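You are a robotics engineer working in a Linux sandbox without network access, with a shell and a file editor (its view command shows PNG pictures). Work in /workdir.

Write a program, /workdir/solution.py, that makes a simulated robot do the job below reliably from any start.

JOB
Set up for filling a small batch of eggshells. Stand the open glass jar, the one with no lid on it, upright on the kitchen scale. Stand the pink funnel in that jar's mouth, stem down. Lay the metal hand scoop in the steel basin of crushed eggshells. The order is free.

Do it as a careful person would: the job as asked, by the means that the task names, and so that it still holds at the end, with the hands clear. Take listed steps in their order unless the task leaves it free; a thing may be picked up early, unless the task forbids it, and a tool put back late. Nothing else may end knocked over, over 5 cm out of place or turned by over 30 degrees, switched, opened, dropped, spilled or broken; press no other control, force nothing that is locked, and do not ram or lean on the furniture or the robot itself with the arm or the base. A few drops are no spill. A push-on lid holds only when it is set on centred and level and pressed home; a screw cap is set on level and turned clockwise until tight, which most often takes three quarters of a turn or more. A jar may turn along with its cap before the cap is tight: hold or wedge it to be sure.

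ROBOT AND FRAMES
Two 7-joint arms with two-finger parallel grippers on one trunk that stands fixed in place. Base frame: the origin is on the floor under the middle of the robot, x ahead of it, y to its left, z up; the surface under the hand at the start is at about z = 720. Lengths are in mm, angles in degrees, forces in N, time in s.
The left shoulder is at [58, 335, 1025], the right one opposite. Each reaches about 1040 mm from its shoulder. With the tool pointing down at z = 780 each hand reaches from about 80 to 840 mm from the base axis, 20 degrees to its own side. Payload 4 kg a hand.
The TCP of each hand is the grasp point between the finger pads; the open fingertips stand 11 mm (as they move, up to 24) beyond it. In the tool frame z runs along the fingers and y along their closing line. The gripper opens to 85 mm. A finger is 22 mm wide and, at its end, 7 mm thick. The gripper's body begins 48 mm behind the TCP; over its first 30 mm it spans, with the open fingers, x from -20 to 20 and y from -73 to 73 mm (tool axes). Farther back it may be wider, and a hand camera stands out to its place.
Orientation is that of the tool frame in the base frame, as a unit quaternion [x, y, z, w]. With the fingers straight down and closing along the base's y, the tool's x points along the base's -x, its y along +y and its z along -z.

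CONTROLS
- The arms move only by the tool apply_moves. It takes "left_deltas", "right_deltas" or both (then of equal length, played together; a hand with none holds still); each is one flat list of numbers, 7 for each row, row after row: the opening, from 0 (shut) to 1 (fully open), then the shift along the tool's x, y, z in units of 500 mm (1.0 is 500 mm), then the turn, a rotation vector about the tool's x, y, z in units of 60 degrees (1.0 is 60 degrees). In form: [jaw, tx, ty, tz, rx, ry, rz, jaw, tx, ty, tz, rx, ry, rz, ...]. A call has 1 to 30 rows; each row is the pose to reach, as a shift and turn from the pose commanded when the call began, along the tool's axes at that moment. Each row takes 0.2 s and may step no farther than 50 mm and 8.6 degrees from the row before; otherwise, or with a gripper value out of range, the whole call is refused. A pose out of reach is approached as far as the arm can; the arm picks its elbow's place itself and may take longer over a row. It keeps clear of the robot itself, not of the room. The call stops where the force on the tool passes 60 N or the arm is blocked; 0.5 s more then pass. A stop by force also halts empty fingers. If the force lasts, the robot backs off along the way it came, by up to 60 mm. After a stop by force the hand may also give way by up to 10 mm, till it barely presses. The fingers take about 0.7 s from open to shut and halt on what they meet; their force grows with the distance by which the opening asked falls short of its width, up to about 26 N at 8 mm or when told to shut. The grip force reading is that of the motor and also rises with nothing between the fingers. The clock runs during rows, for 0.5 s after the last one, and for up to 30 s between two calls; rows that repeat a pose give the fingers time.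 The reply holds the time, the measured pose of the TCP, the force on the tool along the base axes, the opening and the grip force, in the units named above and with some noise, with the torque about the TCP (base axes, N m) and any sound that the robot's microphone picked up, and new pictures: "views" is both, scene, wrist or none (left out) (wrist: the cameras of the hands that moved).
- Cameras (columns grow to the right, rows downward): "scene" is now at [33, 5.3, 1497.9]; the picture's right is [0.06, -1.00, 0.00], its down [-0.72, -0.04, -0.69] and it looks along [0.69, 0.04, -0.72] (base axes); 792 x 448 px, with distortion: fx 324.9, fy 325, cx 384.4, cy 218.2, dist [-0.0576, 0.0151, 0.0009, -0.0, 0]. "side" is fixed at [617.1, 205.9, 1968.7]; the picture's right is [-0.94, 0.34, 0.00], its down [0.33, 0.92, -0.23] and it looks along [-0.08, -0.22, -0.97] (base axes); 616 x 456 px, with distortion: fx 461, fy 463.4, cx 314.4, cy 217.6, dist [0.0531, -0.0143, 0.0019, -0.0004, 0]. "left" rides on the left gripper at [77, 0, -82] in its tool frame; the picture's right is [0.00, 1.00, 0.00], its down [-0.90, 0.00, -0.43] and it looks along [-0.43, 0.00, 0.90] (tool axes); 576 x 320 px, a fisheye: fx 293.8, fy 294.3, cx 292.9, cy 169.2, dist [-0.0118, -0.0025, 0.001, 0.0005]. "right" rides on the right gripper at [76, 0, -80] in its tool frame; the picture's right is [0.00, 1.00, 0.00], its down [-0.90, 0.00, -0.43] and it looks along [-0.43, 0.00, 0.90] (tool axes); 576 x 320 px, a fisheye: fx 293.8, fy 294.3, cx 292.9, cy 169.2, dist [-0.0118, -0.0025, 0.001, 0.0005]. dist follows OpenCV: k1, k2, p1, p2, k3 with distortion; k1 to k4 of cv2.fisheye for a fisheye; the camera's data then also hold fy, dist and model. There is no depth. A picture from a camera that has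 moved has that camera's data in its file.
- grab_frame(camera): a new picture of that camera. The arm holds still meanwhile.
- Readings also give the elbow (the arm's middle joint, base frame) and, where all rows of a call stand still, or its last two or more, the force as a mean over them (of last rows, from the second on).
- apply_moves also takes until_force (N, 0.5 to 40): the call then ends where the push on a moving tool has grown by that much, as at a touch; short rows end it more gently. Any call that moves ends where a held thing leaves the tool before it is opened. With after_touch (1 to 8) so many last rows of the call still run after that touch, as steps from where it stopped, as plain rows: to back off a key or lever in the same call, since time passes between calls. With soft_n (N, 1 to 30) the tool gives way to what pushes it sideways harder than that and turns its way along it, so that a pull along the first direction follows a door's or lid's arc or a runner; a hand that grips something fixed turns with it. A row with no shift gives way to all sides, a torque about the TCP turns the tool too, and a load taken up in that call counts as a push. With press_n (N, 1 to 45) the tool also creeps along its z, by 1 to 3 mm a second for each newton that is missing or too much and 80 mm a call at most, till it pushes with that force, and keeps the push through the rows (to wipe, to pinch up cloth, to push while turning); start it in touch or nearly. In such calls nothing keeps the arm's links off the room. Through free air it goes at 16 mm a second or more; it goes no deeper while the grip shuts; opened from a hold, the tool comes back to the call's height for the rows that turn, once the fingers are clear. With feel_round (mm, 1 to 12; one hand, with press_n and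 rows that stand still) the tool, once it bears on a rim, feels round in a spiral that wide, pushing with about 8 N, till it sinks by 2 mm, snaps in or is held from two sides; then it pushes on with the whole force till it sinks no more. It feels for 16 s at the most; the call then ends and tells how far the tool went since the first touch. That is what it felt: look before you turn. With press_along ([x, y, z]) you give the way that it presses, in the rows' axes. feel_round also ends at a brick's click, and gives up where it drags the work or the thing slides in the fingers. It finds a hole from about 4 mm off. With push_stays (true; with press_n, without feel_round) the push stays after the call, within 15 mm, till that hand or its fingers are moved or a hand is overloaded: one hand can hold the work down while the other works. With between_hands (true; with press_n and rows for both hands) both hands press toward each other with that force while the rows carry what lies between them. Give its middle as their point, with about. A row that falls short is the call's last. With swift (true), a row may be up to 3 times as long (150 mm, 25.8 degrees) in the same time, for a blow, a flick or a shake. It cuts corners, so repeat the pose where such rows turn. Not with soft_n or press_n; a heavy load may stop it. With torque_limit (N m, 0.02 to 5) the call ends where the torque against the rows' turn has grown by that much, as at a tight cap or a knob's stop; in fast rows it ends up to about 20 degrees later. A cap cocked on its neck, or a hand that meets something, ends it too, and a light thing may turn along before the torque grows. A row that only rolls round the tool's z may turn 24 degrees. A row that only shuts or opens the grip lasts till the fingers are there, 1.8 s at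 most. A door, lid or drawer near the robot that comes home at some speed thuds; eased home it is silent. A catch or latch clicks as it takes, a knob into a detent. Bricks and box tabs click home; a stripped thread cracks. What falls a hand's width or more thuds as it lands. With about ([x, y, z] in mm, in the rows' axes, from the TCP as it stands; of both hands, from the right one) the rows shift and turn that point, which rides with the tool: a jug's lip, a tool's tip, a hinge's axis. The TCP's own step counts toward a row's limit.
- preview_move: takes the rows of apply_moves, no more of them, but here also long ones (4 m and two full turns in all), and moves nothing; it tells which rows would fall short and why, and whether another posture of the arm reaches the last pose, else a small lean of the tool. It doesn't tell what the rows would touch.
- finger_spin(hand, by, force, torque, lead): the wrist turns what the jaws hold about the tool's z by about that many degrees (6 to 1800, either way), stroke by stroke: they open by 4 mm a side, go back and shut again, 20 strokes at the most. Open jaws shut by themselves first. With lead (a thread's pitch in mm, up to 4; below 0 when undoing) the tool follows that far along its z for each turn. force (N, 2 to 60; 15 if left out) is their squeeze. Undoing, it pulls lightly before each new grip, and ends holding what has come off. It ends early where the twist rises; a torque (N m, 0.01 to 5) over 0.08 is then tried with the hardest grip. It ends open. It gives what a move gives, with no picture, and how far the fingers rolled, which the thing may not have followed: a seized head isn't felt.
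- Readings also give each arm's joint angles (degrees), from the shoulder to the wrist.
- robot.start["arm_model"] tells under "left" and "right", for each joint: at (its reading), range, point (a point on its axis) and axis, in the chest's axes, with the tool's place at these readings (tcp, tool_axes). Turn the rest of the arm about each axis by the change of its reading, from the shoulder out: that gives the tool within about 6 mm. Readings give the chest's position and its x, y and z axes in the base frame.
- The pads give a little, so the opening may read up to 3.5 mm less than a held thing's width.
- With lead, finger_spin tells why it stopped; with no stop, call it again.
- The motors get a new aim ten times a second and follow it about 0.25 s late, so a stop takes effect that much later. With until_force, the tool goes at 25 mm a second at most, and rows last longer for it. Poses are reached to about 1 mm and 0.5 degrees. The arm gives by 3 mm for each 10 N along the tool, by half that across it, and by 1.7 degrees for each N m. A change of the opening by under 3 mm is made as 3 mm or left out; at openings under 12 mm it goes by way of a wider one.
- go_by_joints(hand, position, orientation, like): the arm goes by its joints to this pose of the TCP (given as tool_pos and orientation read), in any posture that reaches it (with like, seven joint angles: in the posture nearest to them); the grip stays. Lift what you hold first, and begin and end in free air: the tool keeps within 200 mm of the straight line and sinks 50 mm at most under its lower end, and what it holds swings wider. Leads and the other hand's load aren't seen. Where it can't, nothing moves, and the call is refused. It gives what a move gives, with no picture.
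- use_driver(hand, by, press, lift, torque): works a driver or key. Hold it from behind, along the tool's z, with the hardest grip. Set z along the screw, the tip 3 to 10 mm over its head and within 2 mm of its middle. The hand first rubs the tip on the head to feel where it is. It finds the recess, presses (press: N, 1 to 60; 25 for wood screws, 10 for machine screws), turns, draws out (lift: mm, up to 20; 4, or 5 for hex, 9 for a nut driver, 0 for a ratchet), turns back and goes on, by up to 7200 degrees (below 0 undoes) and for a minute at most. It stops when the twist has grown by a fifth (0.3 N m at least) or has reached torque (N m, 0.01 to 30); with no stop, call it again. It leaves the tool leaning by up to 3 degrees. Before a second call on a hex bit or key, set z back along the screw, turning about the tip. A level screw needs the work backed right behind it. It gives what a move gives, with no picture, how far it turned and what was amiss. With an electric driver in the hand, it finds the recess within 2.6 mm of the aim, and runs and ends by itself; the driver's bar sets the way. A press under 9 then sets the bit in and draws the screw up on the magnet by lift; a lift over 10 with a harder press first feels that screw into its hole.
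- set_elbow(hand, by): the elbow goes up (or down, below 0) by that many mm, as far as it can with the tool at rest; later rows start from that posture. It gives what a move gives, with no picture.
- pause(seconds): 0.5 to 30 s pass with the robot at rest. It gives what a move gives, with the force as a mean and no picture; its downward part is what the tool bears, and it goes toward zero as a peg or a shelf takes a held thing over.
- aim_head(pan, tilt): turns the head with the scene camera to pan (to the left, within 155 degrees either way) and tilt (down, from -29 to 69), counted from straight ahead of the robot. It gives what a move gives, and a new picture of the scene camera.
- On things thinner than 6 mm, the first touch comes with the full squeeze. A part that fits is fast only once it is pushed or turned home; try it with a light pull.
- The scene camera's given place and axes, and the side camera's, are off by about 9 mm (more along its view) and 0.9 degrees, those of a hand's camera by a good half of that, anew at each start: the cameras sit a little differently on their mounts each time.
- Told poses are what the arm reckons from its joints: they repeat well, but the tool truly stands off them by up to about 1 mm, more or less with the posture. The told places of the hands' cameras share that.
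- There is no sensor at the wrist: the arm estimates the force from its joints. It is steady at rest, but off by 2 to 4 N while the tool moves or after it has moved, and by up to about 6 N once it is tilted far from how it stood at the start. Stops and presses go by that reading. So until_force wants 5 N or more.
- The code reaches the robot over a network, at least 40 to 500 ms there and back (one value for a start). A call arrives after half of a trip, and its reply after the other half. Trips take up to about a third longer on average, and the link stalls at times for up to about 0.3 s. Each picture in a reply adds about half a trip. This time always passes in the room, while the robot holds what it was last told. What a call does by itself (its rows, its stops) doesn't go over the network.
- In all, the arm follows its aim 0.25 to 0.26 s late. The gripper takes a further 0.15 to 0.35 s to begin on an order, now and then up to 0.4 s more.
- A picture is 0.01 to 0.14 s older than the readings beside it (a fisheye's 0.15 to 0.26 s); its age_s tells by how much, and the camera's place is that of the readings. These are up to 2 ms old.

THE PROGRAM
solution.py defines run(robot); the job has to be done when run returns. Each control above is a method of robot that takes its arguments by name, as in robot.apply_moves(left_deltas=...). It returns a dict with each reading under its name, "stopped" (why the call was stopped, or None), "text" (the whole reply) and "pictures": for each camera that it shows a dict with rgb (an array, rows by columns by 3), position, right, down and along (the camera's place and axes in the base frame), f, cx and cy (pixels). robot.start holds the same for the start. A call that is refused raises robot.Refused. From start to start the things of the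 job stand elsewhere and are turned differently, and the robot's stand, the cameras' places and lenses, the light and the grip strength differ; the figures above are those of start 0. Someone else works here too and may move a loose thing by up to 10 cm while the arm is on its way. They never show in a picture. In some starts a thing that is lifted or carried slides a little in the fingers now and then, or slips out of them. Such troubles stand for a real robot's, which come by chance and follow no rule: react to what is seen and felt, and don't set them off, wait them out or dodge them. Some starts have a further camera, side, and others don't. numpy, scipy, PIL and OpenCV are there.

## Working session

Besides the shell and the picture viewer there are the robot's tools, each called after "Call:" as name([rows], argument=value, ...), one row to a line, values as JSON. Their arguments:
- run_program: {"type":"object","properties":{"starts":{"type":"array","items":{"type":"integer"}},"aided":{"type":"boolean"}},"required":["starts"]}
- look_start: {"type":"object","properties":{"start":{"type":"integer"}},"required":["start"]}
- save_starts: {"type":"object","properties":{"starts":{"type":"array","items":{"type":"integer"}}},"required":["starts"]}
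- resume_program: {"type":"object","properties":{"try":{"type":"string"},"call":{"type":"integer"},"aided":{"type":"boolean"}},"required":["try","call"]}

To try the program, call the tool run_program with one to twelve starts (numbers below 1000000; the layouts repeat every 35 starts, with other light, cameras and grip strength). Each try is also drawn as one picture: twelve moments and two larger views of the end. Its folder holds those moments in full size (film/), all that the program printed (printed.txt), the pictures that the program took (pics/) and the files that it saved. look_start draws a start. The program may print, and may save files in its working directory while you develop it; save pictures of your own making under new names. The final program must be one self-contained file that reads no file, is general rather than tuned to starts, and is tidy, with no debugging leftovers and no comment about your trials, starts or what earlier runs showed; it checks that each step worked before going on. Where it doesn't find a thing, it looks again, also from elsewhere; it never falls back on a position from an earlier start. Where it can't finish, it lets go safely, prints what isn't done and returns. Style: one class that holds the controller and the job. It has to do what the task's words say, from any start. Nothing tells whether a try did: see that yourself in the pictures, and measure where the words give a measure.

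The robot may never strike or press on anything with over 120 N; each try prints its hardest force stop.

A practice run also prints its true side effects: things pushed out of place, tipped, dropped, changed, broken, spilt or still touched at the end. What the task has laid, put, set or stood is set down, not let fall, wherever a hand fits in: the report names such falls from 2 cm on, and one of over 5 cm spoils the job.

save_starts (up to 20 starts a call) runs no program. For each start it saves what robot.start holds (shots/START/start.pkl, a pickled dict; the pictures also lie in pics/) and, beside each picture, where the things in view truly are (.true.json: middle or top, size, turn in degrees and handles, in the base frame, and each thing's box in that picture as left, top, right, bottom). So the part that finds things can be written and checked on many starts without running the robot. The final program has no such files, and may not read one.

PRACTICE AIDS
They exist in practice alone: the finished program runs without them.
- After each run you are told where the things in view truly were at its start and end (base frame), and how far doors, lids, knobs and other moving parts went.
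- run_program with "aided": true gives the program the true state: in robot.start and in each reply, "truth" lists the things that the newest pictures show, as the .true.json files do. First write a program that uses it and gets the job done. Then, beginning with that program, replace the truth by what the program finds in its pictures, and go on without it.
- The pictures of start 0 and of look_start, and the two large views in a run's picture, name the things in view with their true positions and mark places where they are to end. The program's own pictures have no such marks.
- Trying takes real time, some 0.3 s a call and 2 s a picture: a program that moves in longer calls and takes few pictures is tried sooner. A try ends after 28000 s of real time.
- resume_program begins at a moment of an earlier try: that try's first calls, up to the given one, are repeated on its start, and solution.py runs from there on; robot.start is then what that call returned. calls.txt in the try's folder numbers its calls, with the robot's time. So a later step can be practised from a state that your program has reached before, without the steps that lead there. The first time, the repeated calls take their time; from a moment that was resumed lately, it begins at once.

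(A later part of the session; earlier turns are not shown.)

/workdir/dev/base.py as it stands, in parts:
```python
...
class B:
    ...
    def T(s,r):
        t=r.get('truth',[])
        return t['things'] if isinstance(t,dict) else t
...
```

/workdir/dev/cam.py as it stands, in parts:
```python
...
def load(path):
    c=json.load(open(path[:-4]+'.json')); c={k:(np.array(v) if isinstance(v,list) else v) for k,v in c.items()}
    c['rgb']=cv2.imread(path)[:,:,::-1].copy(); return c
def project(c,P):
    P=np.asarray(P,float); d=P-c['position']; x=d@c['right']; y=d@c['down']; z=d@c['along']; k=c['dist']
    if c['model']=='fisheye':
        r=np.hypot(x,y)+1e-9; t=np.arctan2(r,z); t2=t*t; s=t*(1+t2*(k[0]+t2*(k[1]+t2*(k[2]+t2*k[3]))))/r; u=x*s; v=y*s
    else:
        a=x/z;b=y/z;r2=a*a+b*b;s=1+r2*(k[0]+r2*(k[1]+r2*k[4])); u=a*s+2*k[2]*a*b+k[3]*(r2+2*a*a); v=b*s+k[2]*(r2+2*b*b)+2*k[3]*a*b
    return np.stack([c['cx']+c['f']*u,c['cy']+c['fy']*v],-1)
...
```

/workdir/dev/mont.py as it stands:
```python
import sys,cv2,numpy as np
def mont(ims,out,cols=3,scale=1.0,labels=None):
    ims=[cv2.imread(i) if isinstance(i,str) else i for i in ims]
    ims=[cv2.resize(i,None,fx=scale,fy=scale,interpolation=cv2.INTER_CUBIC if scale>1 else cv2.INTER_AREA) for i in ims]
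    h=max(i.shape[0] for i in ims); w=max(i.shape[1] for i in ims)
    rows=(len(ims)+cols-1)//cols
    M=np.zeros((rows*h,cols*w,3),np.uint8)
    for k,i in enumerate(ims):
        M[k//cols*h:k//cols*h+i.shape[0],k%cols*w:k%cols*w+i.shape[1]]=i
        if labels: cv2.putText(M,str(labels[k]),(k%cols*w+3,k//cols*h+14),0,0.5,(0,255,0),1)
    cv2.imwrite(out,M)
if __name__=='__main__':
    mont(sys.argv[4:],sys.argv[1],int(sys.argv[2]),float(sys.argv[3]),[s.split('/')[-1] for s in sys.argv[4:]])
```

Call:
run_program(starts=[11], aided=true)

```text
start 11: the program ran to its end; ended at 66 s after 37 calls; force stops 0; side effects: none; picture: runs/004_start11/film.png
truly, at the start (base frame, mm): strained jar middle [663.0, -403.0, 799.0], turned -21.0 degrees; kitchen scale pan top [598.0, -100.0, 738.0], turned -90.0 degrees; funnel middle [510.0, 108.0, 834.0], turned -90.0 degrees; hand scoop middle [491.0, 412.0, 741.0], turned 3.0 degrees; steel basin middle [800.0, 200.0, 773.0], turned -90.0 degrees; measuring jug middle [525.0, 120.0, 792.0], turned 0.0 degrees; kitchen scale tare button middle [494.0, -155.0, 739.0], slid to -0.0 (shut 0.0, open 2.0)
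truly, at the end (base frame, mm): strained jar middle [745.0, -348.0, 799.0], turned -19.0 degrees; kitchen scale pan top [598.0, -100.0, 738.0], turned -90.0 degrees; funnel middle [510.0, 108.0, 834.0], turned -90.0 degrees; hand scoop middle [491.0, 412.0, 741.0], turned 3.0 degrees; steel basin middle [800.0, 200.0, 773.0], turned -90.0 degrees; measuring jug middle [525.0, 120.0, 792.0], turned 0.0 degrees; lid middle [420.0, -460.0, 727.0], turned -90.0 degrees; kitchen scale tare button middle [494.0, -155.0, 739.0], slid to -0.0 (shut 0.0, open 2.0); kitchen scale middle [580.0, -100.0, 729.0], turned -90.0 degrees; blue canister cap middle [808.0, -24.0, 907.0], turned -87.0 degrees; plastic canister middle [812.0, -100.0, 819.0], turned -87.0 degrees
truly, parts that move: kitchen scale tare button slides from 0 (shut) to 2 (open) mm: -0 at the start, -0 to -0 on the way, -0 at the end
 [-58.2, 42.5, -85.9, 94.6, -137.3, -83.7, 148.3] None
 left t 49.7 to [750. 200. 950.] err [ 0.  -0.2 -0.4] 0.3 F [0.9, 1.0, 1.4] T [-0.06, 0.15, -0.09] open 0.0 22.9 J [12.3, 48.5, 1.0, 51.5, 2.4, 65.6, -12.6] None
 left t 51.4 to [780. 200. 860.] err [0.6 0.2 0.4] 0.2 F [-1.1, 0.5, -0.7] T [0.1, -0.09, -0.21] open 0.0 22.4 J [11.8, 57.0, 1.2, 50.5, 2.2, 57.7, -12.3] None
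 left t 55.2 to [780. 200. 815.] err [-0.3  0.7  0.9] 0.2 F [0.0, 1.3, 2.2] T [-0.15, 0.07, -0.16] open 0.0 22.7 J [11.8, 59.5, 1.3, 53.5, 2.3, 52.1, -12.5] None
 left t 57.9 to [780. 200. 770.] err [ 1.1  0.3 27.1] 0.2 F [0.1, -0.2, 3.8] T [0.1, 0.02, -0.06] open 0.0 22.9 J [11.8, 61.0, 1.3, 54.0, 2.3, 50.1, -12.6] stopped in row 10 (left hand): the force on the tool changed by as much as was asked; the commanded pose now lies on the row's line, as far along as the tool got
time: 57.9
left_tool_pos: [781.1, 200.3, 797.1]
left_orientation: [0.991, 0.001, 0.132, 0.001]
left_wrist_force: [0.1, -0.2, 3.8]
left_wrist_torque: [0.1, 0.02, -0.06]
left_opening: 0.0
left_grasp_force: 22.9
left_joint angles: [11.8, 61.0, 1.3, 54.0, 2.3, 50.1, -12.6]
left_elbow: [421.0, 259.8, 1228.9]
right_tool_pos: [461.6, -403.9, 1000.3]
right_orientation: [1.0, 0.002, 0.0, -0.001]
right_wrist_force: [1.2, 0.2, -2.6]
right_wrist_torque: [-0.23, -0.13, 0.13]
right_opening: 84.9
right_grasp_force: 0.0
right_joint angles: [-58.0, 42.5, -85.8, 94.5, -137.3, -83.8, 148.2]
right_elbow: [198.9, -573.0, 1338.9]
left joints allow a turn about the tool's z of: [210.0, -190.0]
chest position: [-0.1, -0.1, 1024.9]
chest axes: [[1.0, 0.0, 0.0001], [0.0, 1.0, 0.0], [-0.0001, 0.0, 1.0]]
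head pan, tilt: [-1.3, 48.8]
stopped in row 10 (left hand): the force on the tool changed by as much as was asked; the commanded pose now lies on the row's line, as far along as the tool got
 left t 60.0 to [ 750.  200. 1000.] err [-1.  -1.5 -0.9] 0.7 F [0.1, 2.2, -0.1] T [-0.26, 0.1, -0.16] open 0.0 22.6 J [12.7, 47.2, 1.4, 45.0, 2.4, 73.1, -11.8] None
 left t 62.6 to [ 510.  120. 1000.] err [ 0.8 -0.8 -1.1] 0.3 F [-0.9, 0.6, -0.4] T [-0.09, -0.1, -0.04] open 0.0 21.9 J [24.3, 27.7, -1.2, 78.8, 0.7, 73.4, -25.6] None
 left t 64.2 to [ 510.  175. 1000.] err [0.1 0.  0.6] 0.3 F [-0.5, 0.5, -0.5] T [0.07, -0.09, -0.16] open 85.2 0.1 J [18.3, 24.9, -0.6, 82.9, 0.0, 72.2, -18.9] None
 left t 66.0 to [ 470.  120. 1000.] err [-0.3  0.4 -0.8] 0.1 F [0.2, 2.2, 0.6] T [-0.07, 0.12, -0.2] open 85.2 0.0 J [37.9, 10.6, 1.4, 109.8, 22.2, 41.3, -51.1] None
```

```bash
cd /workdir; grep -v -E '^(left_|right_|chest|head|time)' runs/004_start11/printed.txt | cut -c1-900 | head -40; python3 dev/mont.py v.png 3 1 $(ls runs/004_start11/pics/*.png | grep -v -e scene -e side -e 000_ )
```

```text
{'stopped': None, 'text': 'right hand would fall short: row 1, 2, 3 (row 1: joint 6 at its end (1 is at the shoulder); short by 18.0 mm and 0.0 degrees; another posture of the arm reaches the last pose)', 'right hand would fall short': 'row 1, 2, 3 (row 1: joint 6 at its end (1 is at the shoulder); short by 18.0 mm and 0.0 degrees; another posture of the arm reaches the last pose)', 'truth': [{'name': 'strained jar', 'centre': [663.0, -403.0, 799.0], 'size': [94.0, 94.0, 158.0], 'yaw': -21.0, 'tilt': 0, 'foot_top_z': [720.0, 878.0]}, {'name': 'kitchen scale pan', 'top': [598.0, -100.0, 738.0], 'size': [146.0, 140.0], 'yaw': -90.0}, {'name': 'funnel', 'centre': [510.0, 108.0, 834.0], 'size': [158.0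, 135.0, 141.0], 'yaw': -90.0, 'tilt': 0, 'foot_top_z': [763.0, 904.0]}, {'name': 'hand scoop', 'centre': [491.0, 412.0, 741.0], 'size': [219.0, 75.0, 41.0], 'yaw': 3.0, 'tilt': 0, 'foot_top_z':
{'stopped': None, 'text': 'every row is in reach', 'every row is in reach': '', 'truth': [{'name': 'strained jar', 'centre': [663.0, -403.0, 799.0], 'size': [94.0, 94.0, 158.0], 'yaw': -21.0, 'tilt': 0, 'foot_top_z': [720.0, 878.0]}, {'name': 'kitchen scale pan', 'top': [598.0, -100.0, 738.0], 'size': [146.0, 140.0], 'yaw': -90.0}, {'name': 'funnel', 'centre': [510.0, 108.0, 834.0], 'size': [158.0, 135.0, 141.0], 'yaw': -90.0, 'tilt': 0, 'foot_top_z': [763.0, 904.0]}, {'name': 'hand scoop', 'centre': [491.0, 412.0, 741.0], 'size': [219.0, 75.0, 41.0], 'yaw': 3.0, 'tilt': 0, 'foot_top_z': [720.0, 761.0], 'handles': [[556.0, 416.0, 745.0]]}, {'name': 'steel basin', 'centre': [800.0, 200.0, 773.0], 'size': [361.0, 361.0, 106.0], 'yaw': -90.0, 'tilt': 0, 'foot_top_z': [720.0, 826.0]}, {'name': 'lid', 'centre': [420.0, -460.0, 727.0], 'size': [80.0, 80.0, 15.0], 'yaw': -90.0, 'tilt': 0, 'foot
 right t 17.6 to [ 513. -403. 1000.] err [-0.4 -0.9  1. ] 0.4 F [2.1, -2.1, -0.5] T [0.05, 0.04, 0.14] open 85.2 0.0 J [-14.8, 8.2, -2.2, 112.4, -8.1, 35.3, 18.1] None
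 right t 21.4 to [ 533. -403.  900.] err [ 0.2 -1.5 10.1] 3.9 F [1.3, -0.8, 0.9] T [-0.34, 0.1, 0.44] open 85.2 0.1 J [-67.0, 68.2, -84.9, 144.8, -38.2, -66.7, 79.8] None
 right t 22.5 to [ 553. -403.  830.] err [-19.   -1.1  79. ] 28.4 F [0.4, -0.8, 0.8] T [-0.41, -0.01, 0.34] open 85.2 0.0 J [-66.7, 68.8, -84.4, 145.1, -36.9, -67.4, 79.5] None
 right t 23.6 to [ 583. -403.  800.] err [-47.   -2.1 108. ] 38.1 F [-0.7, -1.9, -0.3] T [-0.29, -0.36, 0.6] open 85.2 0.1 J [-66.7, 70.5, -85.1, 145.0, -36.7, -68.6, 80.7] None
 right t 25.4 to [ 533. -403.  950.] err [-0.2  0.8 -0.3] 0.5 F [1.5, -1.0, -1.8] T [0.05, -0.32, 0.39] open 85.2 0.1 J [-70.1, 36.2, -79.0, 128.6, -82.5, -30.5, 102.4] None
 right t 26.8 to [ 643. -403.  960.] err [ 0.7 -0.2 -1. ] 0.7 F [-0.6, -1.6, -0.6] T [-0.06, -0.23, 0.45] open 85.2 0.1 J [-49.6, 50.8, -77.5, 92.1, -114.3, -59.0, 140.3] None
 right t 28.5 to [ 627. -403.  920.] err [-0.2  0.7  0.3] 0.4 F [-0.1, -0.2, -0.3] T [-0.11, -0.22, 0.36] open 0.0 21.5 J [-35.5, 59.0, -71.4, 68.8, -125.2, -85.7, 153.5] None
 right t 35.8 to [ 627. -403.  850.] err [-0.2  0.1  0.3] 0.3 F [0.1, -2.2, 0.0] T [0.21, 0.13, 0.13] open 0.0 21.1 J [-35.7, 63.9, -68.3, 73.5, -121.5, -79.0, 150.6] None
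right joints allow a turn about the tool's z of: [360.0, -30.0]
 right t 37.9 to [ 627. -403.  920.] err [ 0.2 -1.4 -1. ] 0.4 F [-0.5, -0.9, 0.5] T [0.0, -0.31, 0.36] open 0.0 21.8 J [-35.4, 59.5, -71.1, 67.7, -125.6, -86.3, 154.2] None
 right t 40.1 to [ 463. -403.  920.] err [1.  1.8 0.3] 0.3 F [0.1, -0.3, 0.0] T [-0.16, -0.35, 0.04] open 0.0 21.6 J [-55.3, 47.9, -80.0, 102.8, -130.5, -74.2, 142.0] None
 right t 42.3 to [ 463. -403.  770.] err [-0.7 -0.6  1.3] 0.3 F [-1.1, 0.1, -1.1] T [-0.03, -0.39, 0.08] open 0.0 22.1 J [-49.5, 60.1, -65.5, 112.1, -112.4, -58.7, 130.1] None
 right t 45.2 to [ 463. -403.  720.] err [-0.2  0.  23.8] 0.3 F [-1.5, -1.3, 0.6] T [0.03, -0.3, 0.16] open 0.0 22.0 J [-48.0, 62.5, -62.3, 112.6, -108.8, -56.2, 127.9] stopped in row 11 (right hand): the force on the tool changed by as much as was asked; the commanded pose now lies on the row's line, as far along as the tool got
right joints allow a turn about the tool's z of: [360.0, -50.0]
stopped in row 11 (right hand): the force on the tool changed by as much as was asked; the commanded pose now lies on the row's line, as far along as the tool got
 right t 47.2 to [ 463. -403. 1000.] err [-1.3 -0.9  0.5] 0.3 F [0.5, 0.0, -2.1] T [-0.22, -0.23, 0.14] open 84.9 0.0 J [-58.2, 42.5, -85.9, 94.6, -137.3, -83.7, 148.3] None
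 left t 49.7 to [750. 200. 950.] err [ 0.  -0.2 -0.4] 0.3 F [0.9, 1.0, 1.4] T [-0.06, 0.15, -0.09] open 0.0 22.9 J [12.3, 48.5, 1.0, 51.5, 2.4, 65.6, -12.6] None
 left t 51.4 to [780. 200. 860.] err [0.6 0.2 0.4] 0.2 F [-1.1, 0.5, -0.7] T [0.1, -0.09, -0.21] open 0.0 22.4 J [11.8, 57.0, 1.2, 50.5, 2.2, 57.7, -12.3] None
 left t 55.2 to [780. 200. 815.] err [-0.3  0.7  0.9] 0.2 F [0.0, 1.3, 2.2] T [-0.15, 0.07, -0.16] open 0.0 22.7 J [11.8, 59.5, 1.3, 53.5, 2.3, 52.1, -12.5] None
 left t 57.9 to [780. 200. 770.] err [ 1.1  0.3 27.1] 0.2 F [0.1, -0.2, 3.8] T [0.1, 0.02, -0.06] open 0.0 22.9 J [11.8, 61.0, 1.3, 54.0, 2.3, 50.1, -12.6] stopped in row 10 (left hand): the force on the tool changed by as much as was asked; the commanded pose now lies on the row's line, as far along as the tool got
left joints allow a turn about the tool's z of: [210.0, -190.0]
stopped in row 10 (left hand): the force on the tool changed by as much as was asked; the commanded pose now lies on the row's line, as far along as the tool got
 left t 60.0 to [ 750.  200. 1000.] err [-1.  -1.5 -0.9] 0.7 F [0.1, 2.2, -0.1] T [-0.26, 0.1, -0.16] open 0.0 22.6 J [12.7, 47.2, 1.4, 45.0, 2.4, 73.1, -11.8] None
 left t 62.6 to [ 510.  120. 1000.] err [ 0.8 -0.8 -1.1] 0.3 F [-0.9, 0.6, -0.4] T [-0.09, -0.1, -0.04] open 0.0 21.9 J [24.3, 27.7, -1.2, 78.8, 0.7, 73.4, -25.6] None
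 left t 64.2 to [ 510.  175. 1000.] err [0.1 0.  0.6] 0.3 F [-0.5, 0.5, -0.5] T [0.07, -0.09, -0.16] open 85.2 0.1 J [18.3, 24.9, -0.6, 82.9, 0.0, 72.2, -18.9] None
 left t 66.0 to [ 470.  120. 1000.] err [-0.3  0.4 -0.8] 0.1 F [0.2, 2.2, 0.6] T [-0.07, 0.12, -0.2] open 85.2 0.0 J [37.9, 10.6, 1.4, 109.8, 22.2, 41.3, -51.1] None
```

View /workdir/v.png

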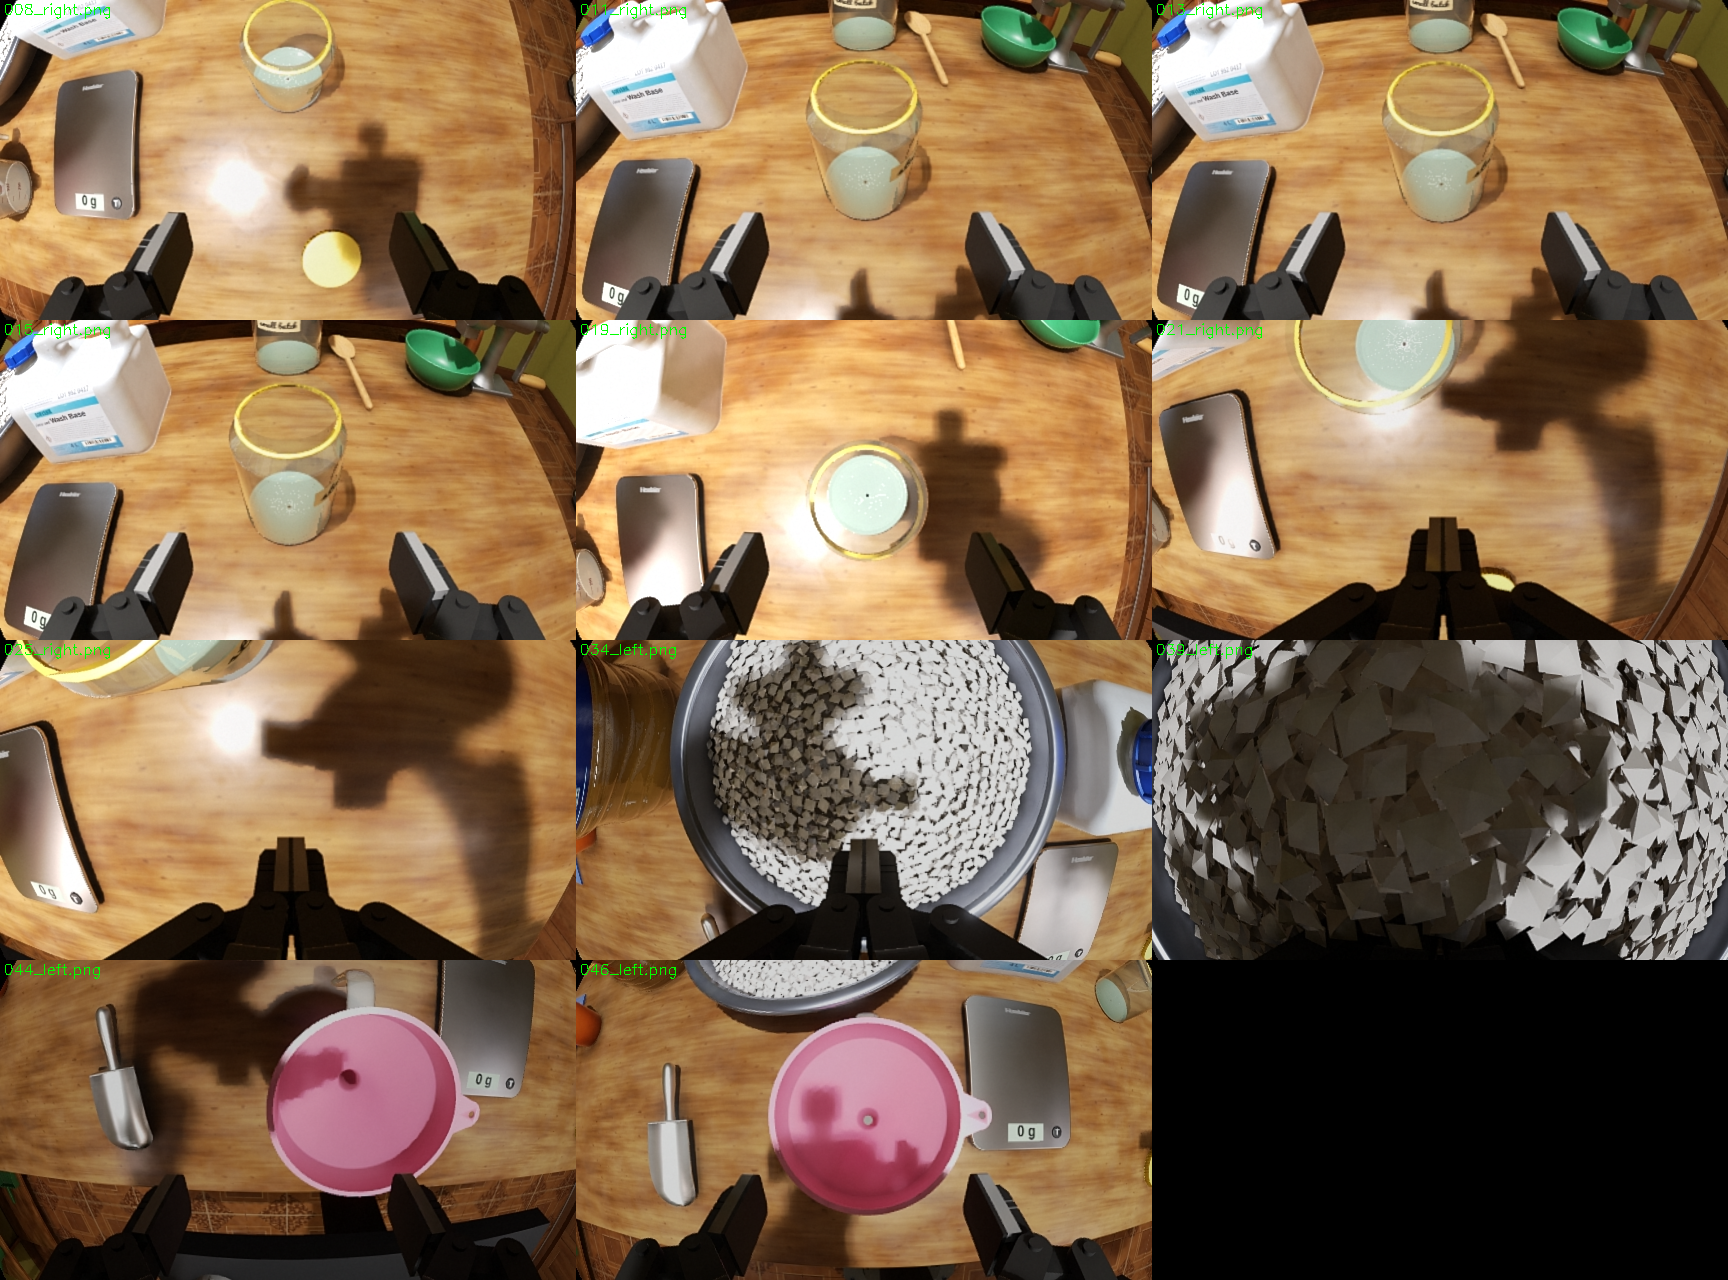

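```bash
cd /workdir/dev; python3 -c "
from cam import *; from mont import mont
d='../runs/004_start11/pics/'
L=lambda n:load(d+n+'.png')
a=[]
t=np.linspace(0,2*np.pi,40)
def circ(im,c,o,r,col,S):
    P=np.array(o)+r*np.c_[np.cos(t),np.sin(t),0*t]
    for u in project(c,P): cv2.circle(im,(int(u[0]*S+S/2),int(u[1]*S+S/2)),1,col,-1)
for n,box in (('008_right',(200,0)),('011_right',(200,45)),('019_right',(200,85))):
    c=L(n);S=3;im=cv2.resize(c['rgb'][:,:,::-1],None,fx=S,fy=S,interpolation=cv2.INTER_CUBIC)
    circ(im,c,[663,-403,878],38,(0,0,255),S);circ(im,c,[663,-403,850],38,(255,0,0),S);circ(im,c,[663,-403,725],44,(0,255,0),S)
    a.append(im[box[1]*S:(box[1]+180)*S,box[0]*S:(box[0]+180)*S])
mont(a,'../v.png',3)
"
```

```text
(no output)
```

View /workdir/v.png

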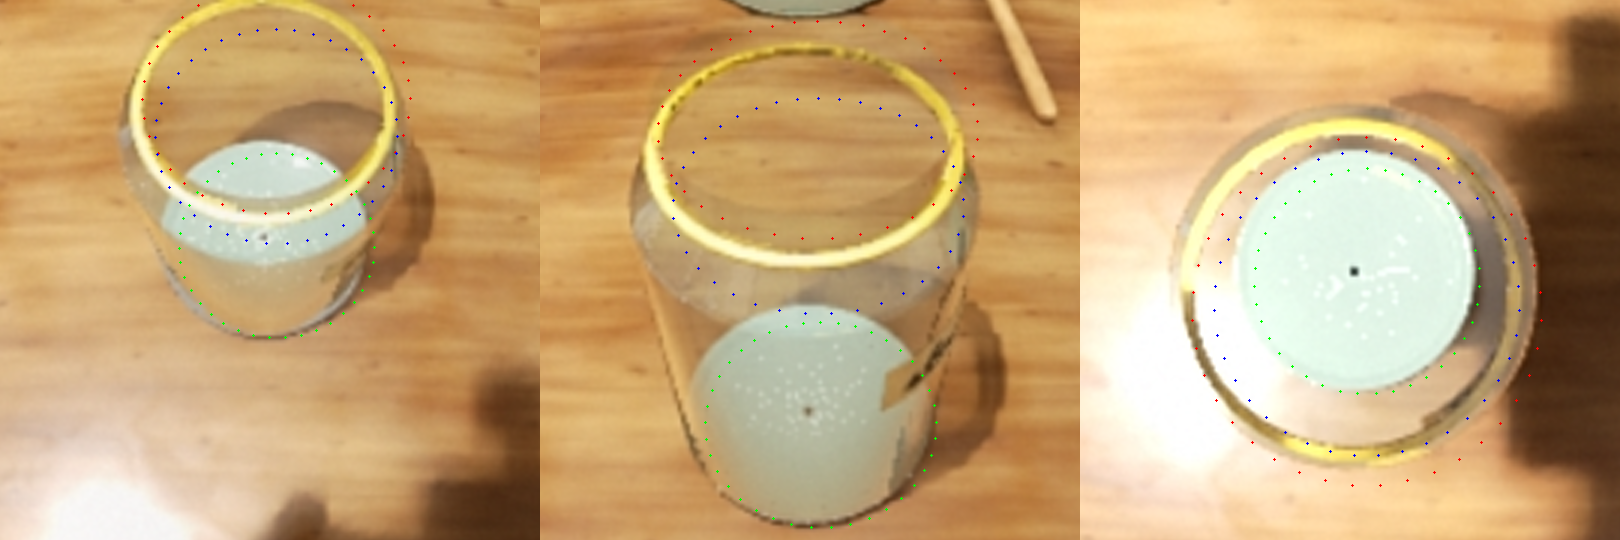

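```bash
cd /workdir/dev; python3 -c "
from cam import *; from mont import mont; import pickle
from scipy.spatial.transform import Rotation as Rot
np.set_printoptions(precision=1,suppress=True,linewidth=150)
a=[]
for s in range(35):
    st=pickle.load(open(f'../shots/{s}/start.pkl','rb'))
    o=[]
    for h in ('left','right'):
        c=st['pictures'][h];R=Rot.from_quat(st[h+'_orientation']).as_matrix()
        C=R.T@np.c_[c['right'],c['down'],c['along']]
        o+=[R.T@(c['position']-st[h+'_tool_pos']),C[:,2]*100,c['cx'],c['cy']]
        if s<6: a.append(c['rgb'][190:,40:540,::-1])
    if s<10: print(s,*o)
mont(a,'../v.png',2,1.7)
"
```

```text
0 [ 76.9   0.4 -81.6] [-43.    0.1  90.3] 292.9 169.2 [ 75.6  -0.7 -80.6] [-43.    0.2  90.3] 292.9 169.2
1 [ 76.2  -0.3 -81.3] [-43.   -0.1  90.3] 292.9 169.2 [ 77.3  -0.4 -82.7] [-43.   -0.2  90.3] 292.9 169.2
2 [ 77.4   0.1 -81.4] [-43.    0.1  90.3] 292.9 169.2 [ 76.3   0.5 -82.9] [-43.    0.1  90.3] 292.9 169.2
3 [ 76.6  -0.4 -81.3] [-42.9   0.   90.3] 292.9 169.2 [ 77.6   0.  -82.3] [-43.    0.1  90.3] 292.9 169.2
4 [ 76.6  -0.4 -81. ] [-43.1   0.1  90.2] 292.9 169.2 [ 77.6  -0.3 -82.6] [-43.   -0.1  90.3] 292.9 169.2
5 [ 76.8   0.7 -81.5] [-42.9  -0.2  90.3] 292.9 169.2 [ 76.3  -0.1 -82.4] [-42.9  -0.1  90.3] 292.9 169.2
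6 [ 77.3  -0.6 -81.3] [-43.    0.   90.3] 292.9 169.2 [ 77.4   0.8 -82.8] [-43.2   0.1  90.2] 292.9 169.2
7 [ 76.7   0.7 -81.1] [-43.3  -0.1  90.2] 292.9 169.2 [ 76.3  -0.6 -83.2] [-43.    0.   90.3] 292.9 169.2
8 [ 77.1  -0.2 -81.5] [-43.   -0.   90.3] 292.9 169.2 [ 77.1   0.8 -82.3] [-43.1  -0.1  90.2] 292.9 169.2
9 [ 77.1  -0.8 -81.3] [-43.    0.1  90.3] 292.9 169.2 [ 77.1   0.6 -82.9] [-43.1   0.1  90.2] 292.9 169.2
```

View /workdir/v.png

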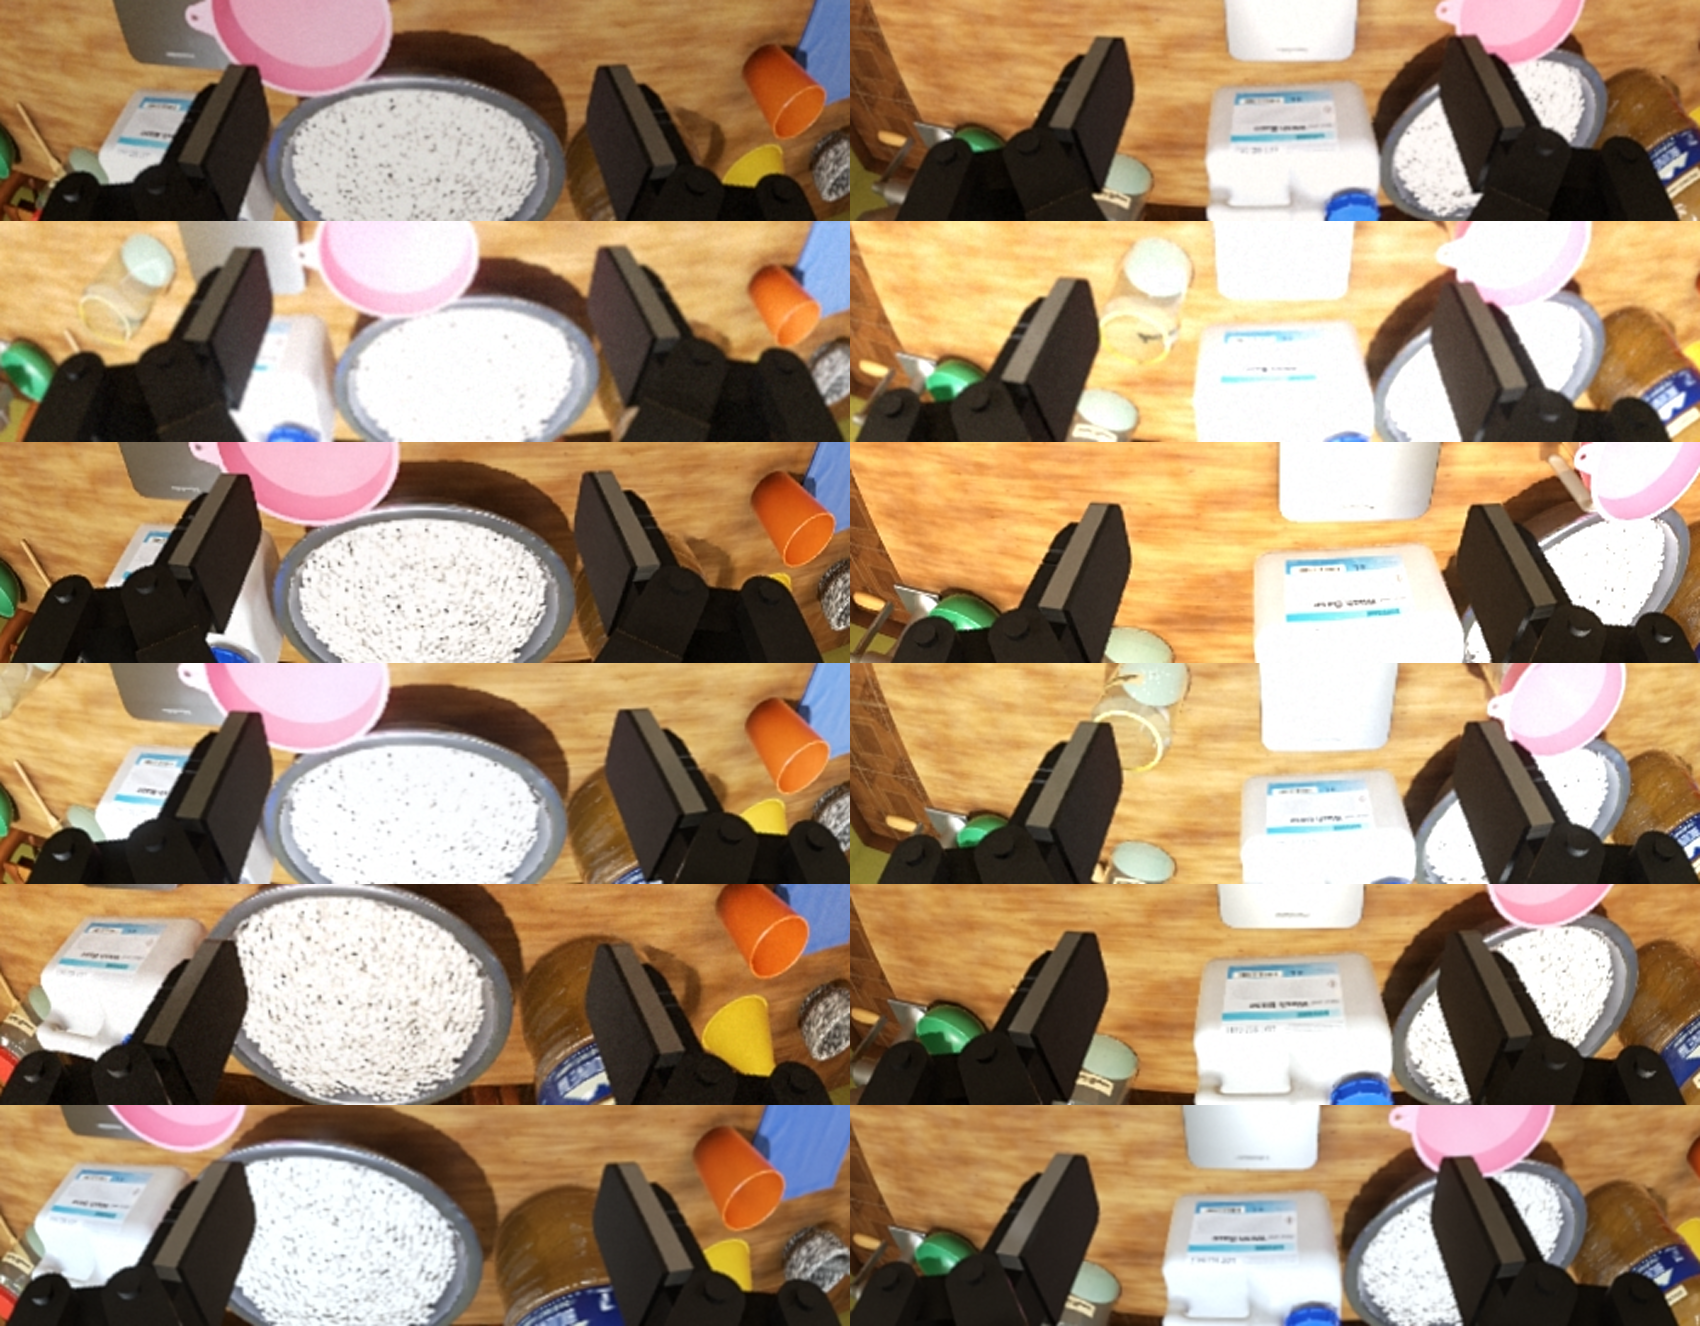

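```bash
cd /workdir/dev; cat > calib.py <<'E'
from cam import *
from scipy.spatial.transform import Rotation as Rot
from scipy.ndimage import map_coordinates
from scipy.optimize import least_squares
def toolcam(c,p,R):
    d=dict(c); d['position']=R.T@(c['position']-p)
    for k in('right','down','along'): d[k]=R.T@c[k]
    return d
def shifted(c,v):
    d=dict(c); Q=Rot.from_rotvec(v[3:],degrees=True).as_matrix(); d['position']=c['position']+v[:3]
    for k in('right','down','along'): d[k]=Q@c[k]
    return d
def pad_edges(half=42.6,tip=11,w=11,th=7):
    P=[];T=[]
    for s in(-1,1):
        C=np.array([[w,s*(half+th),tip-9],[w,s*(half+th),tip],[w,s*half,tip],[-w,s*half,tip],[-w,s*half,tip-30]])
        for a,b,n in zip(C[:-1],C[1:],(4,5,10,10)):
            for t in np.linspace(.2,.8,n): P.append(a+(b-a)*t); T.append((b-a)/np.linalg.norm(b-a)*s)
    return np.array(P),np.array(T)
def calibrate(c,gray,**kw):
    P,T=pad_edges(**kw)
    g=cv2.GaussianBlur(gray.astype(np.float32),(0,0),.7)
    uv=project(c,P); t=project(c,P+T*.1)-uv; t/=np.linalg.norm(t,axis=1)[:,None]; N=np.c_[t[:,1],-t[:,0]]*-1
    L=np.log(cv2.GaussianBlur(g,(0,0),1.0)+25)
    r=np.arange(-15,15.1,1); D=np.stack(np.meshgrid(r,r,r),-1).reshape(-1,3)
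    U=project(c,P[None]-D[:,None]); 
    at=lambda im,U: map_coordinates(im,[U[...,1],U[...,0]],order=1,mode='nearest')
    sc=np.clip(at(L,U+2*N)-at(L,U-2*N),-.3,.6).mean(1)
    v=np.r_[D[sc.argmax()],0,0,0]
    for reach in(4,2.5):
        uv=project(shifted(c,v),P); k=np.arange(-reach,reach+.01,.25)
        S=uv[:,None]+k[None,:,None]*N[:,None]
        d=at(g,S+.5*N[:,None])-at(g,S-.5*N[:,None]); j=d.argmax(1); ok=(d.max(1)>6)&(j>0)&(j<len(k)-1)
        Q=S[np.arange(len(P)),j]
        f=lambda v:np.r_[((project(shifted(c,v),P)-Q)*N).sum(1)[ok]/.5,v[:3]/6,v[3:]/.4]
        v=least_squares(f,v,loss='soft_l1').x
    res=((project(shifted(c,v),P)-Q)*N).sum(1); res[~ok]=np.nan
    return v,res,sc.max()
if __name__=='__main__':
    import pickle; from mont import mont
    np.set_printoptions(precision=1,suppress=True,linewidth=170)
    V=[];RS=[];ims=[]
    for s in range(35):
        st=pickle.load(open(f'../shots/{s}/start.pkl','rb'))
        for h in('left','right'):
            c=toolcam(st['pictures'][h],np.array(st[h+'_tool_pos']),Rot.from_quat(st[h+'_orientation']).as_matrix())
            v,res,sc=calibrate(c,c['rgb'].max(2)); V.append(v);RS.append(res)
            if s<6:
                print(s,h,v,round(np.sqrt(np.nanmean(res**2)),2),round(sc,2),np.isnan(res).sum())
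                im=cv2.resize(c['rgb'][:,:,::-1],None,fx=3,fy=3,interpolation=cv2.INTER_CUBIC)
                for u in project(shifted(c,v),pad_edges()[0]): cv2.circle(im,(int(u[0]*3+1.5),int(u[1]*3+1.5)),1,(0,255,0),-1)
                if s<2: ims.append(im[580:,400:1300])
    V=np.array(V);print(V.mean(0),V.std(0),np.abs(V).max(0));print(np.nanmean(RS,0)); print(np.sqrt(np.nanmean(np.square(RS),1)))
    mont(ims,'../v.png',2)
E
python3 calib.py
```

```text
0 left [ 1.4  1.7 -7.6  0.3  3.1  0.5] 1.07 0.48 3
0 right [  0.9  -0.4 -14.9   0.6   2.2  -0. ] 0.88 0.51 7
1 left [ -0.6   1.7 -10.5   0.3   0.4   0.2] 0.85 0.45 9
1 right [-4.7  4.  -2.1  0.2  4.  -0.5] 0.88 0.41 8
2 left [ -1.4   3.3 -10.9  -0.1   0.7  -0.1] 0.86 0.45 8
2 right [-1.1 -5.3 -3.6 -0.1  3.4 -0.5] 0.92 0.45 7
3 left [-3.5 -1.4 -2.9 -0.2  1.7  0.6] 1.03 0.52 2
3 right [-1.4 -1.3  1.7  0.9  1.  -0.1] 0.93 0.45 13
4 left [-1.3  3.8  0.9  0.2  0.5 -0.3] 0.61 0.45 5
4 right [-2.5  3.  -2.   0.1  0.6  0. ] 0.46 0.45 18
5 left [-1.4  0.9  1.4  0.2  0.7 -0.6] 1.08 0.45 3
5 right [-4.   3.2 -2.9 -0.2  2.7 -0.7] 0.97 0.55 3
[-1.7  1.6 -2.   0.3  1.9 -0. ] [4.4 3.1 5.8 0.6 1.2 0.6] [12.3 10.9 14.9  2.4  4.4  1.7]
[-0.1 -0.2 -0.2  0.1  1.8  1.7  1.7  1.9  1.9 -0.3 -0.4 -0.4 -0.4 -0.5 -0.6 -0.6 -0.6 -0.4 -0.2  1.   0.8  0.8  0.8  0.6  0.5  0.4  0.3  0.2  0.1 -0.  -0.1 -0.1  0.
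  1.1  1.1  1.2  1.1  1.3 -0.5 -0.4 -0.5 -0.5 -0.5 -0.7 -0.6 -0.7 -0.5 -0.3  0.7  0.6  0.5  0.6  0.6  0.4  0.4  0.3  0.1  0.2]
[1.1 0.9 0.8 0.9 0.9 0.9 1.  0.9 0.6 0.5 1.1 1.  1.  0.6 1.  1.  0.9 0.9 0.9 1.  1.  0.8 1.  1.1 1.  0.8 0.9 0.8 1.  1.  1.1 1.  1.1 1.  0.9 0.9 0.6 1.1 1.  1.  0.7 0.8
 1.  1.  0.9 1.2 1.  1.1 1.  1.1 0.9 1.  0.9 1.1 1.  0.9 1.  0.9 1.  0.7 0.9 0.9 1.  0.8 1.  0.9 1.  1.1 0.9 1. ]
```

View /workdir/v.png

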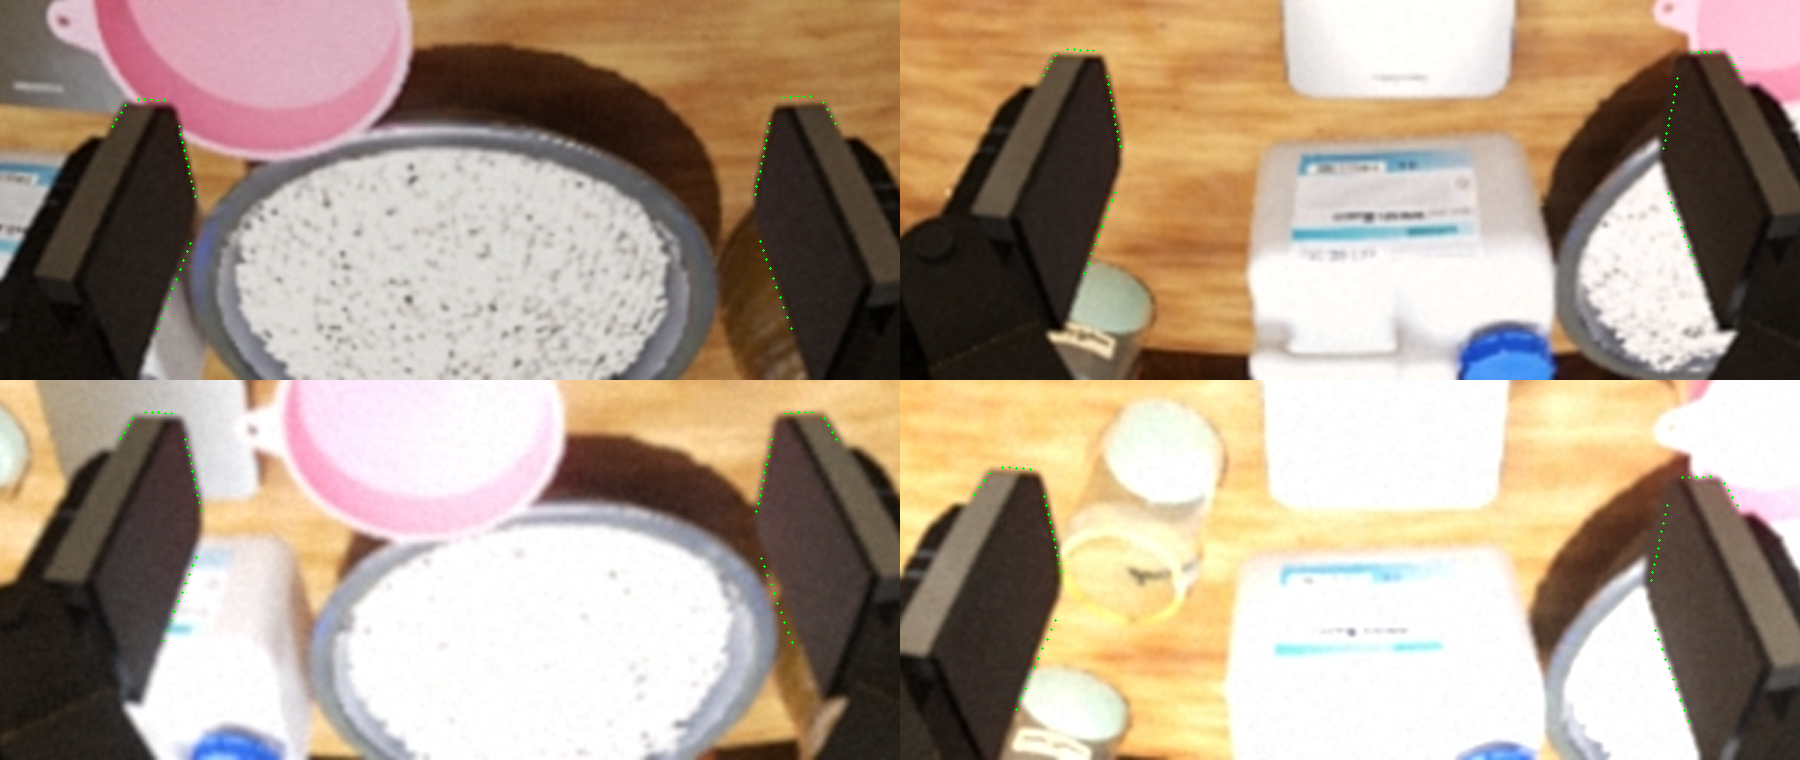

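```bash
cd /workdir/dev; cat > t.py <<'E'
from calib import *
import pickle
np.set_printoptions(precision=2,suppress=True,linewidth=170)
cs=[]
for s in range(35):
    st=pickle.load(open(f'../shots/{s}/start.pkl','rb'))
    for h in('left','right'):
        cs.append(toolcam(st['pictures'][h],np.array(st[h+'_tool_pos']),Rot.from_quat(st[h+'_orientation']).as_matrix()))
for kw in (dict(w=10),dict(w=9.5,half=42.8,th=6.6),dict(w=10,half=42.8,th=6.6),dict(w=10.4,half=42.9,th=6.6)):
    o=[calibrate(c,c['rgb'].max(2),**kw) for c in cs]
    V=np.array([x[0] for x in o]);RS=np.array([x[1] for x in o])
    print(kw,V.mean(0),V.std(0),np.sqrt(np.nanmean(RS**2)));print(np.nanmean(RS,0)[:29]);print(np.nanmean(RS,0)[29:]); print(V[:2])
E
python3 t.py
```

```text
{'w': 10} [ 1.43  1.29  0.18  0.04 -0.08  0.02] [4.04 3.38 5.49 0.3  0.2  0.33] 0.7151394877203073
[-1.68 -1.59 -1.6  -1.48  0.4   0.44  0.56  0.57  0.52 -0.41 -0.4  -0.39 -0.34 -0.36 -0.32 -0.3  -0.36 -0.34 -0.14  0.14  0.1   0.13  0.13  0.04 -0.02  0.05  0.04 -0.01
  0.02]
[-1.51 -1.42 -1.42 -1.32  0.18  0.19  0.44  0.71  0.52 -0.25 -0.31 -0.3  -0.35 -0.34 -0.39 -0.31 -0.38 -0.35 -0.31 -0.16 -0.02 -0.    0.03  0.04 -0.02  0.01  0.09  0.05
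  0.05]
[[  6.05   0.52  -3.47   0.11   0.07  -0.06]
 [  5.23  -0.22 -12.25   0.4   -0.39   0.25]]
{'w': 9.5, 'half': 42.8, 'th': 6.6} [ 2.56  0.95 -0.59 -0.12 -0.34 -0.08] [3.74 3.34 5.5  0.33 0.41 0.3 ] 0.4403943817828765
[ 1.28  1.48 -0.6  -2.54 -0.29 -0.24 -0.09 -0.16 -0.17  0.09  0.1   0.1   0.07  0.19  0.13  0.13  0.14  0.17  0.23 -0.19 -0.15 -0.15 -0.15 -0.19 -0.22 -0.16 -0.17 -0.14
 -0.14]
[-1.34 -1.51 -1.53 -1.88 -0.34 -0.24  0.11  0.01 -0.11  0.23  0.15  0.08  0.08 -0.11 -0.01  0.07  0.12  0.11  0.08 -0.19 -0.06 -0.17 -0.21 -0.12 -0.12 -0.13 -0.05 -0.09
 -0.26]
[[  7.1    0.58  -4.14   0.12  -0.15  -0.05]
 [  5.83  -0.74 -14.05   0.08  -0.25   0.2 ]]
{'w': 10, 'half': 42.8, 'th': 6.6} [ 1.75  1.25 -0.74 -0.01  0.1   0.01] [4.02 3.46 5.4  0.3  0.23 0.4 ] 0.6719953454575359
[-2.28 -2.2  -2.28 -2.21  0.2   0.25  0.4   0.36  0.35 -0.28 -0.26 -0.25 -0.25 -0.26 -0.2  -0.21 -0.24 -0.26 -0.08  0.21  0.23  0.2   0.19  0.14  0.05  0.1   0.12  0.04
  0.04]
[-1.87 -1.93 -1.97 -1.91  0.04  0.05  0.39  0.47  0.34 -0.18 -0.19 -0.33 -0.26 -0.33 -0.29 -0.22 -0.32 -0.22 -0.25 -0.07  0.07  0.11  0.13  0.12  0.07  0.1   0.08  0.1
  0.06]
[[  6.41   0.75  -4.32   0.18   0.23   0.02]
 [  5.71  -0.17 -12.7    0.41  -0.44   0.27]]
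{'w': 10.4, 'half': 42.9, 'th': 6.6} [ 1.34  1.37 -0.53  0.09  0.21  0.03] [4.12 3.38 5.48 0.35 0.44 0.33] 0.8886092372591079
[-1.79 -1.77 -1.83 -1.46  1.02  1.04  1.11  1.17  1.12 -0.57 -0.55 -0.58 -0.56 -0.57 -0.52 -0.51 -0.56 -0.48 -0.24  0.33  0.34  0.28  0.25  0.2   0.18  0.17  0.13  0.13
  0.12]
[-1.62 -1.57 -1.58 -1.35  0.62  0.57  0.89  1.    0.93 -0.43 -0.54 -0.57 -0.59 -0.56 -0.62 -0.57 -0.63 -0.55 -0.38 -0.06  0.18  0.08  0.13  0.15  0.17  0.25  0.23  0.17
  0.19]
[[  6.31   0.46  -4.18   0.06   0.22  -0.05]
 [  5.15   0.07 -12.87   0.64  -0.12   0.2 ]]
```

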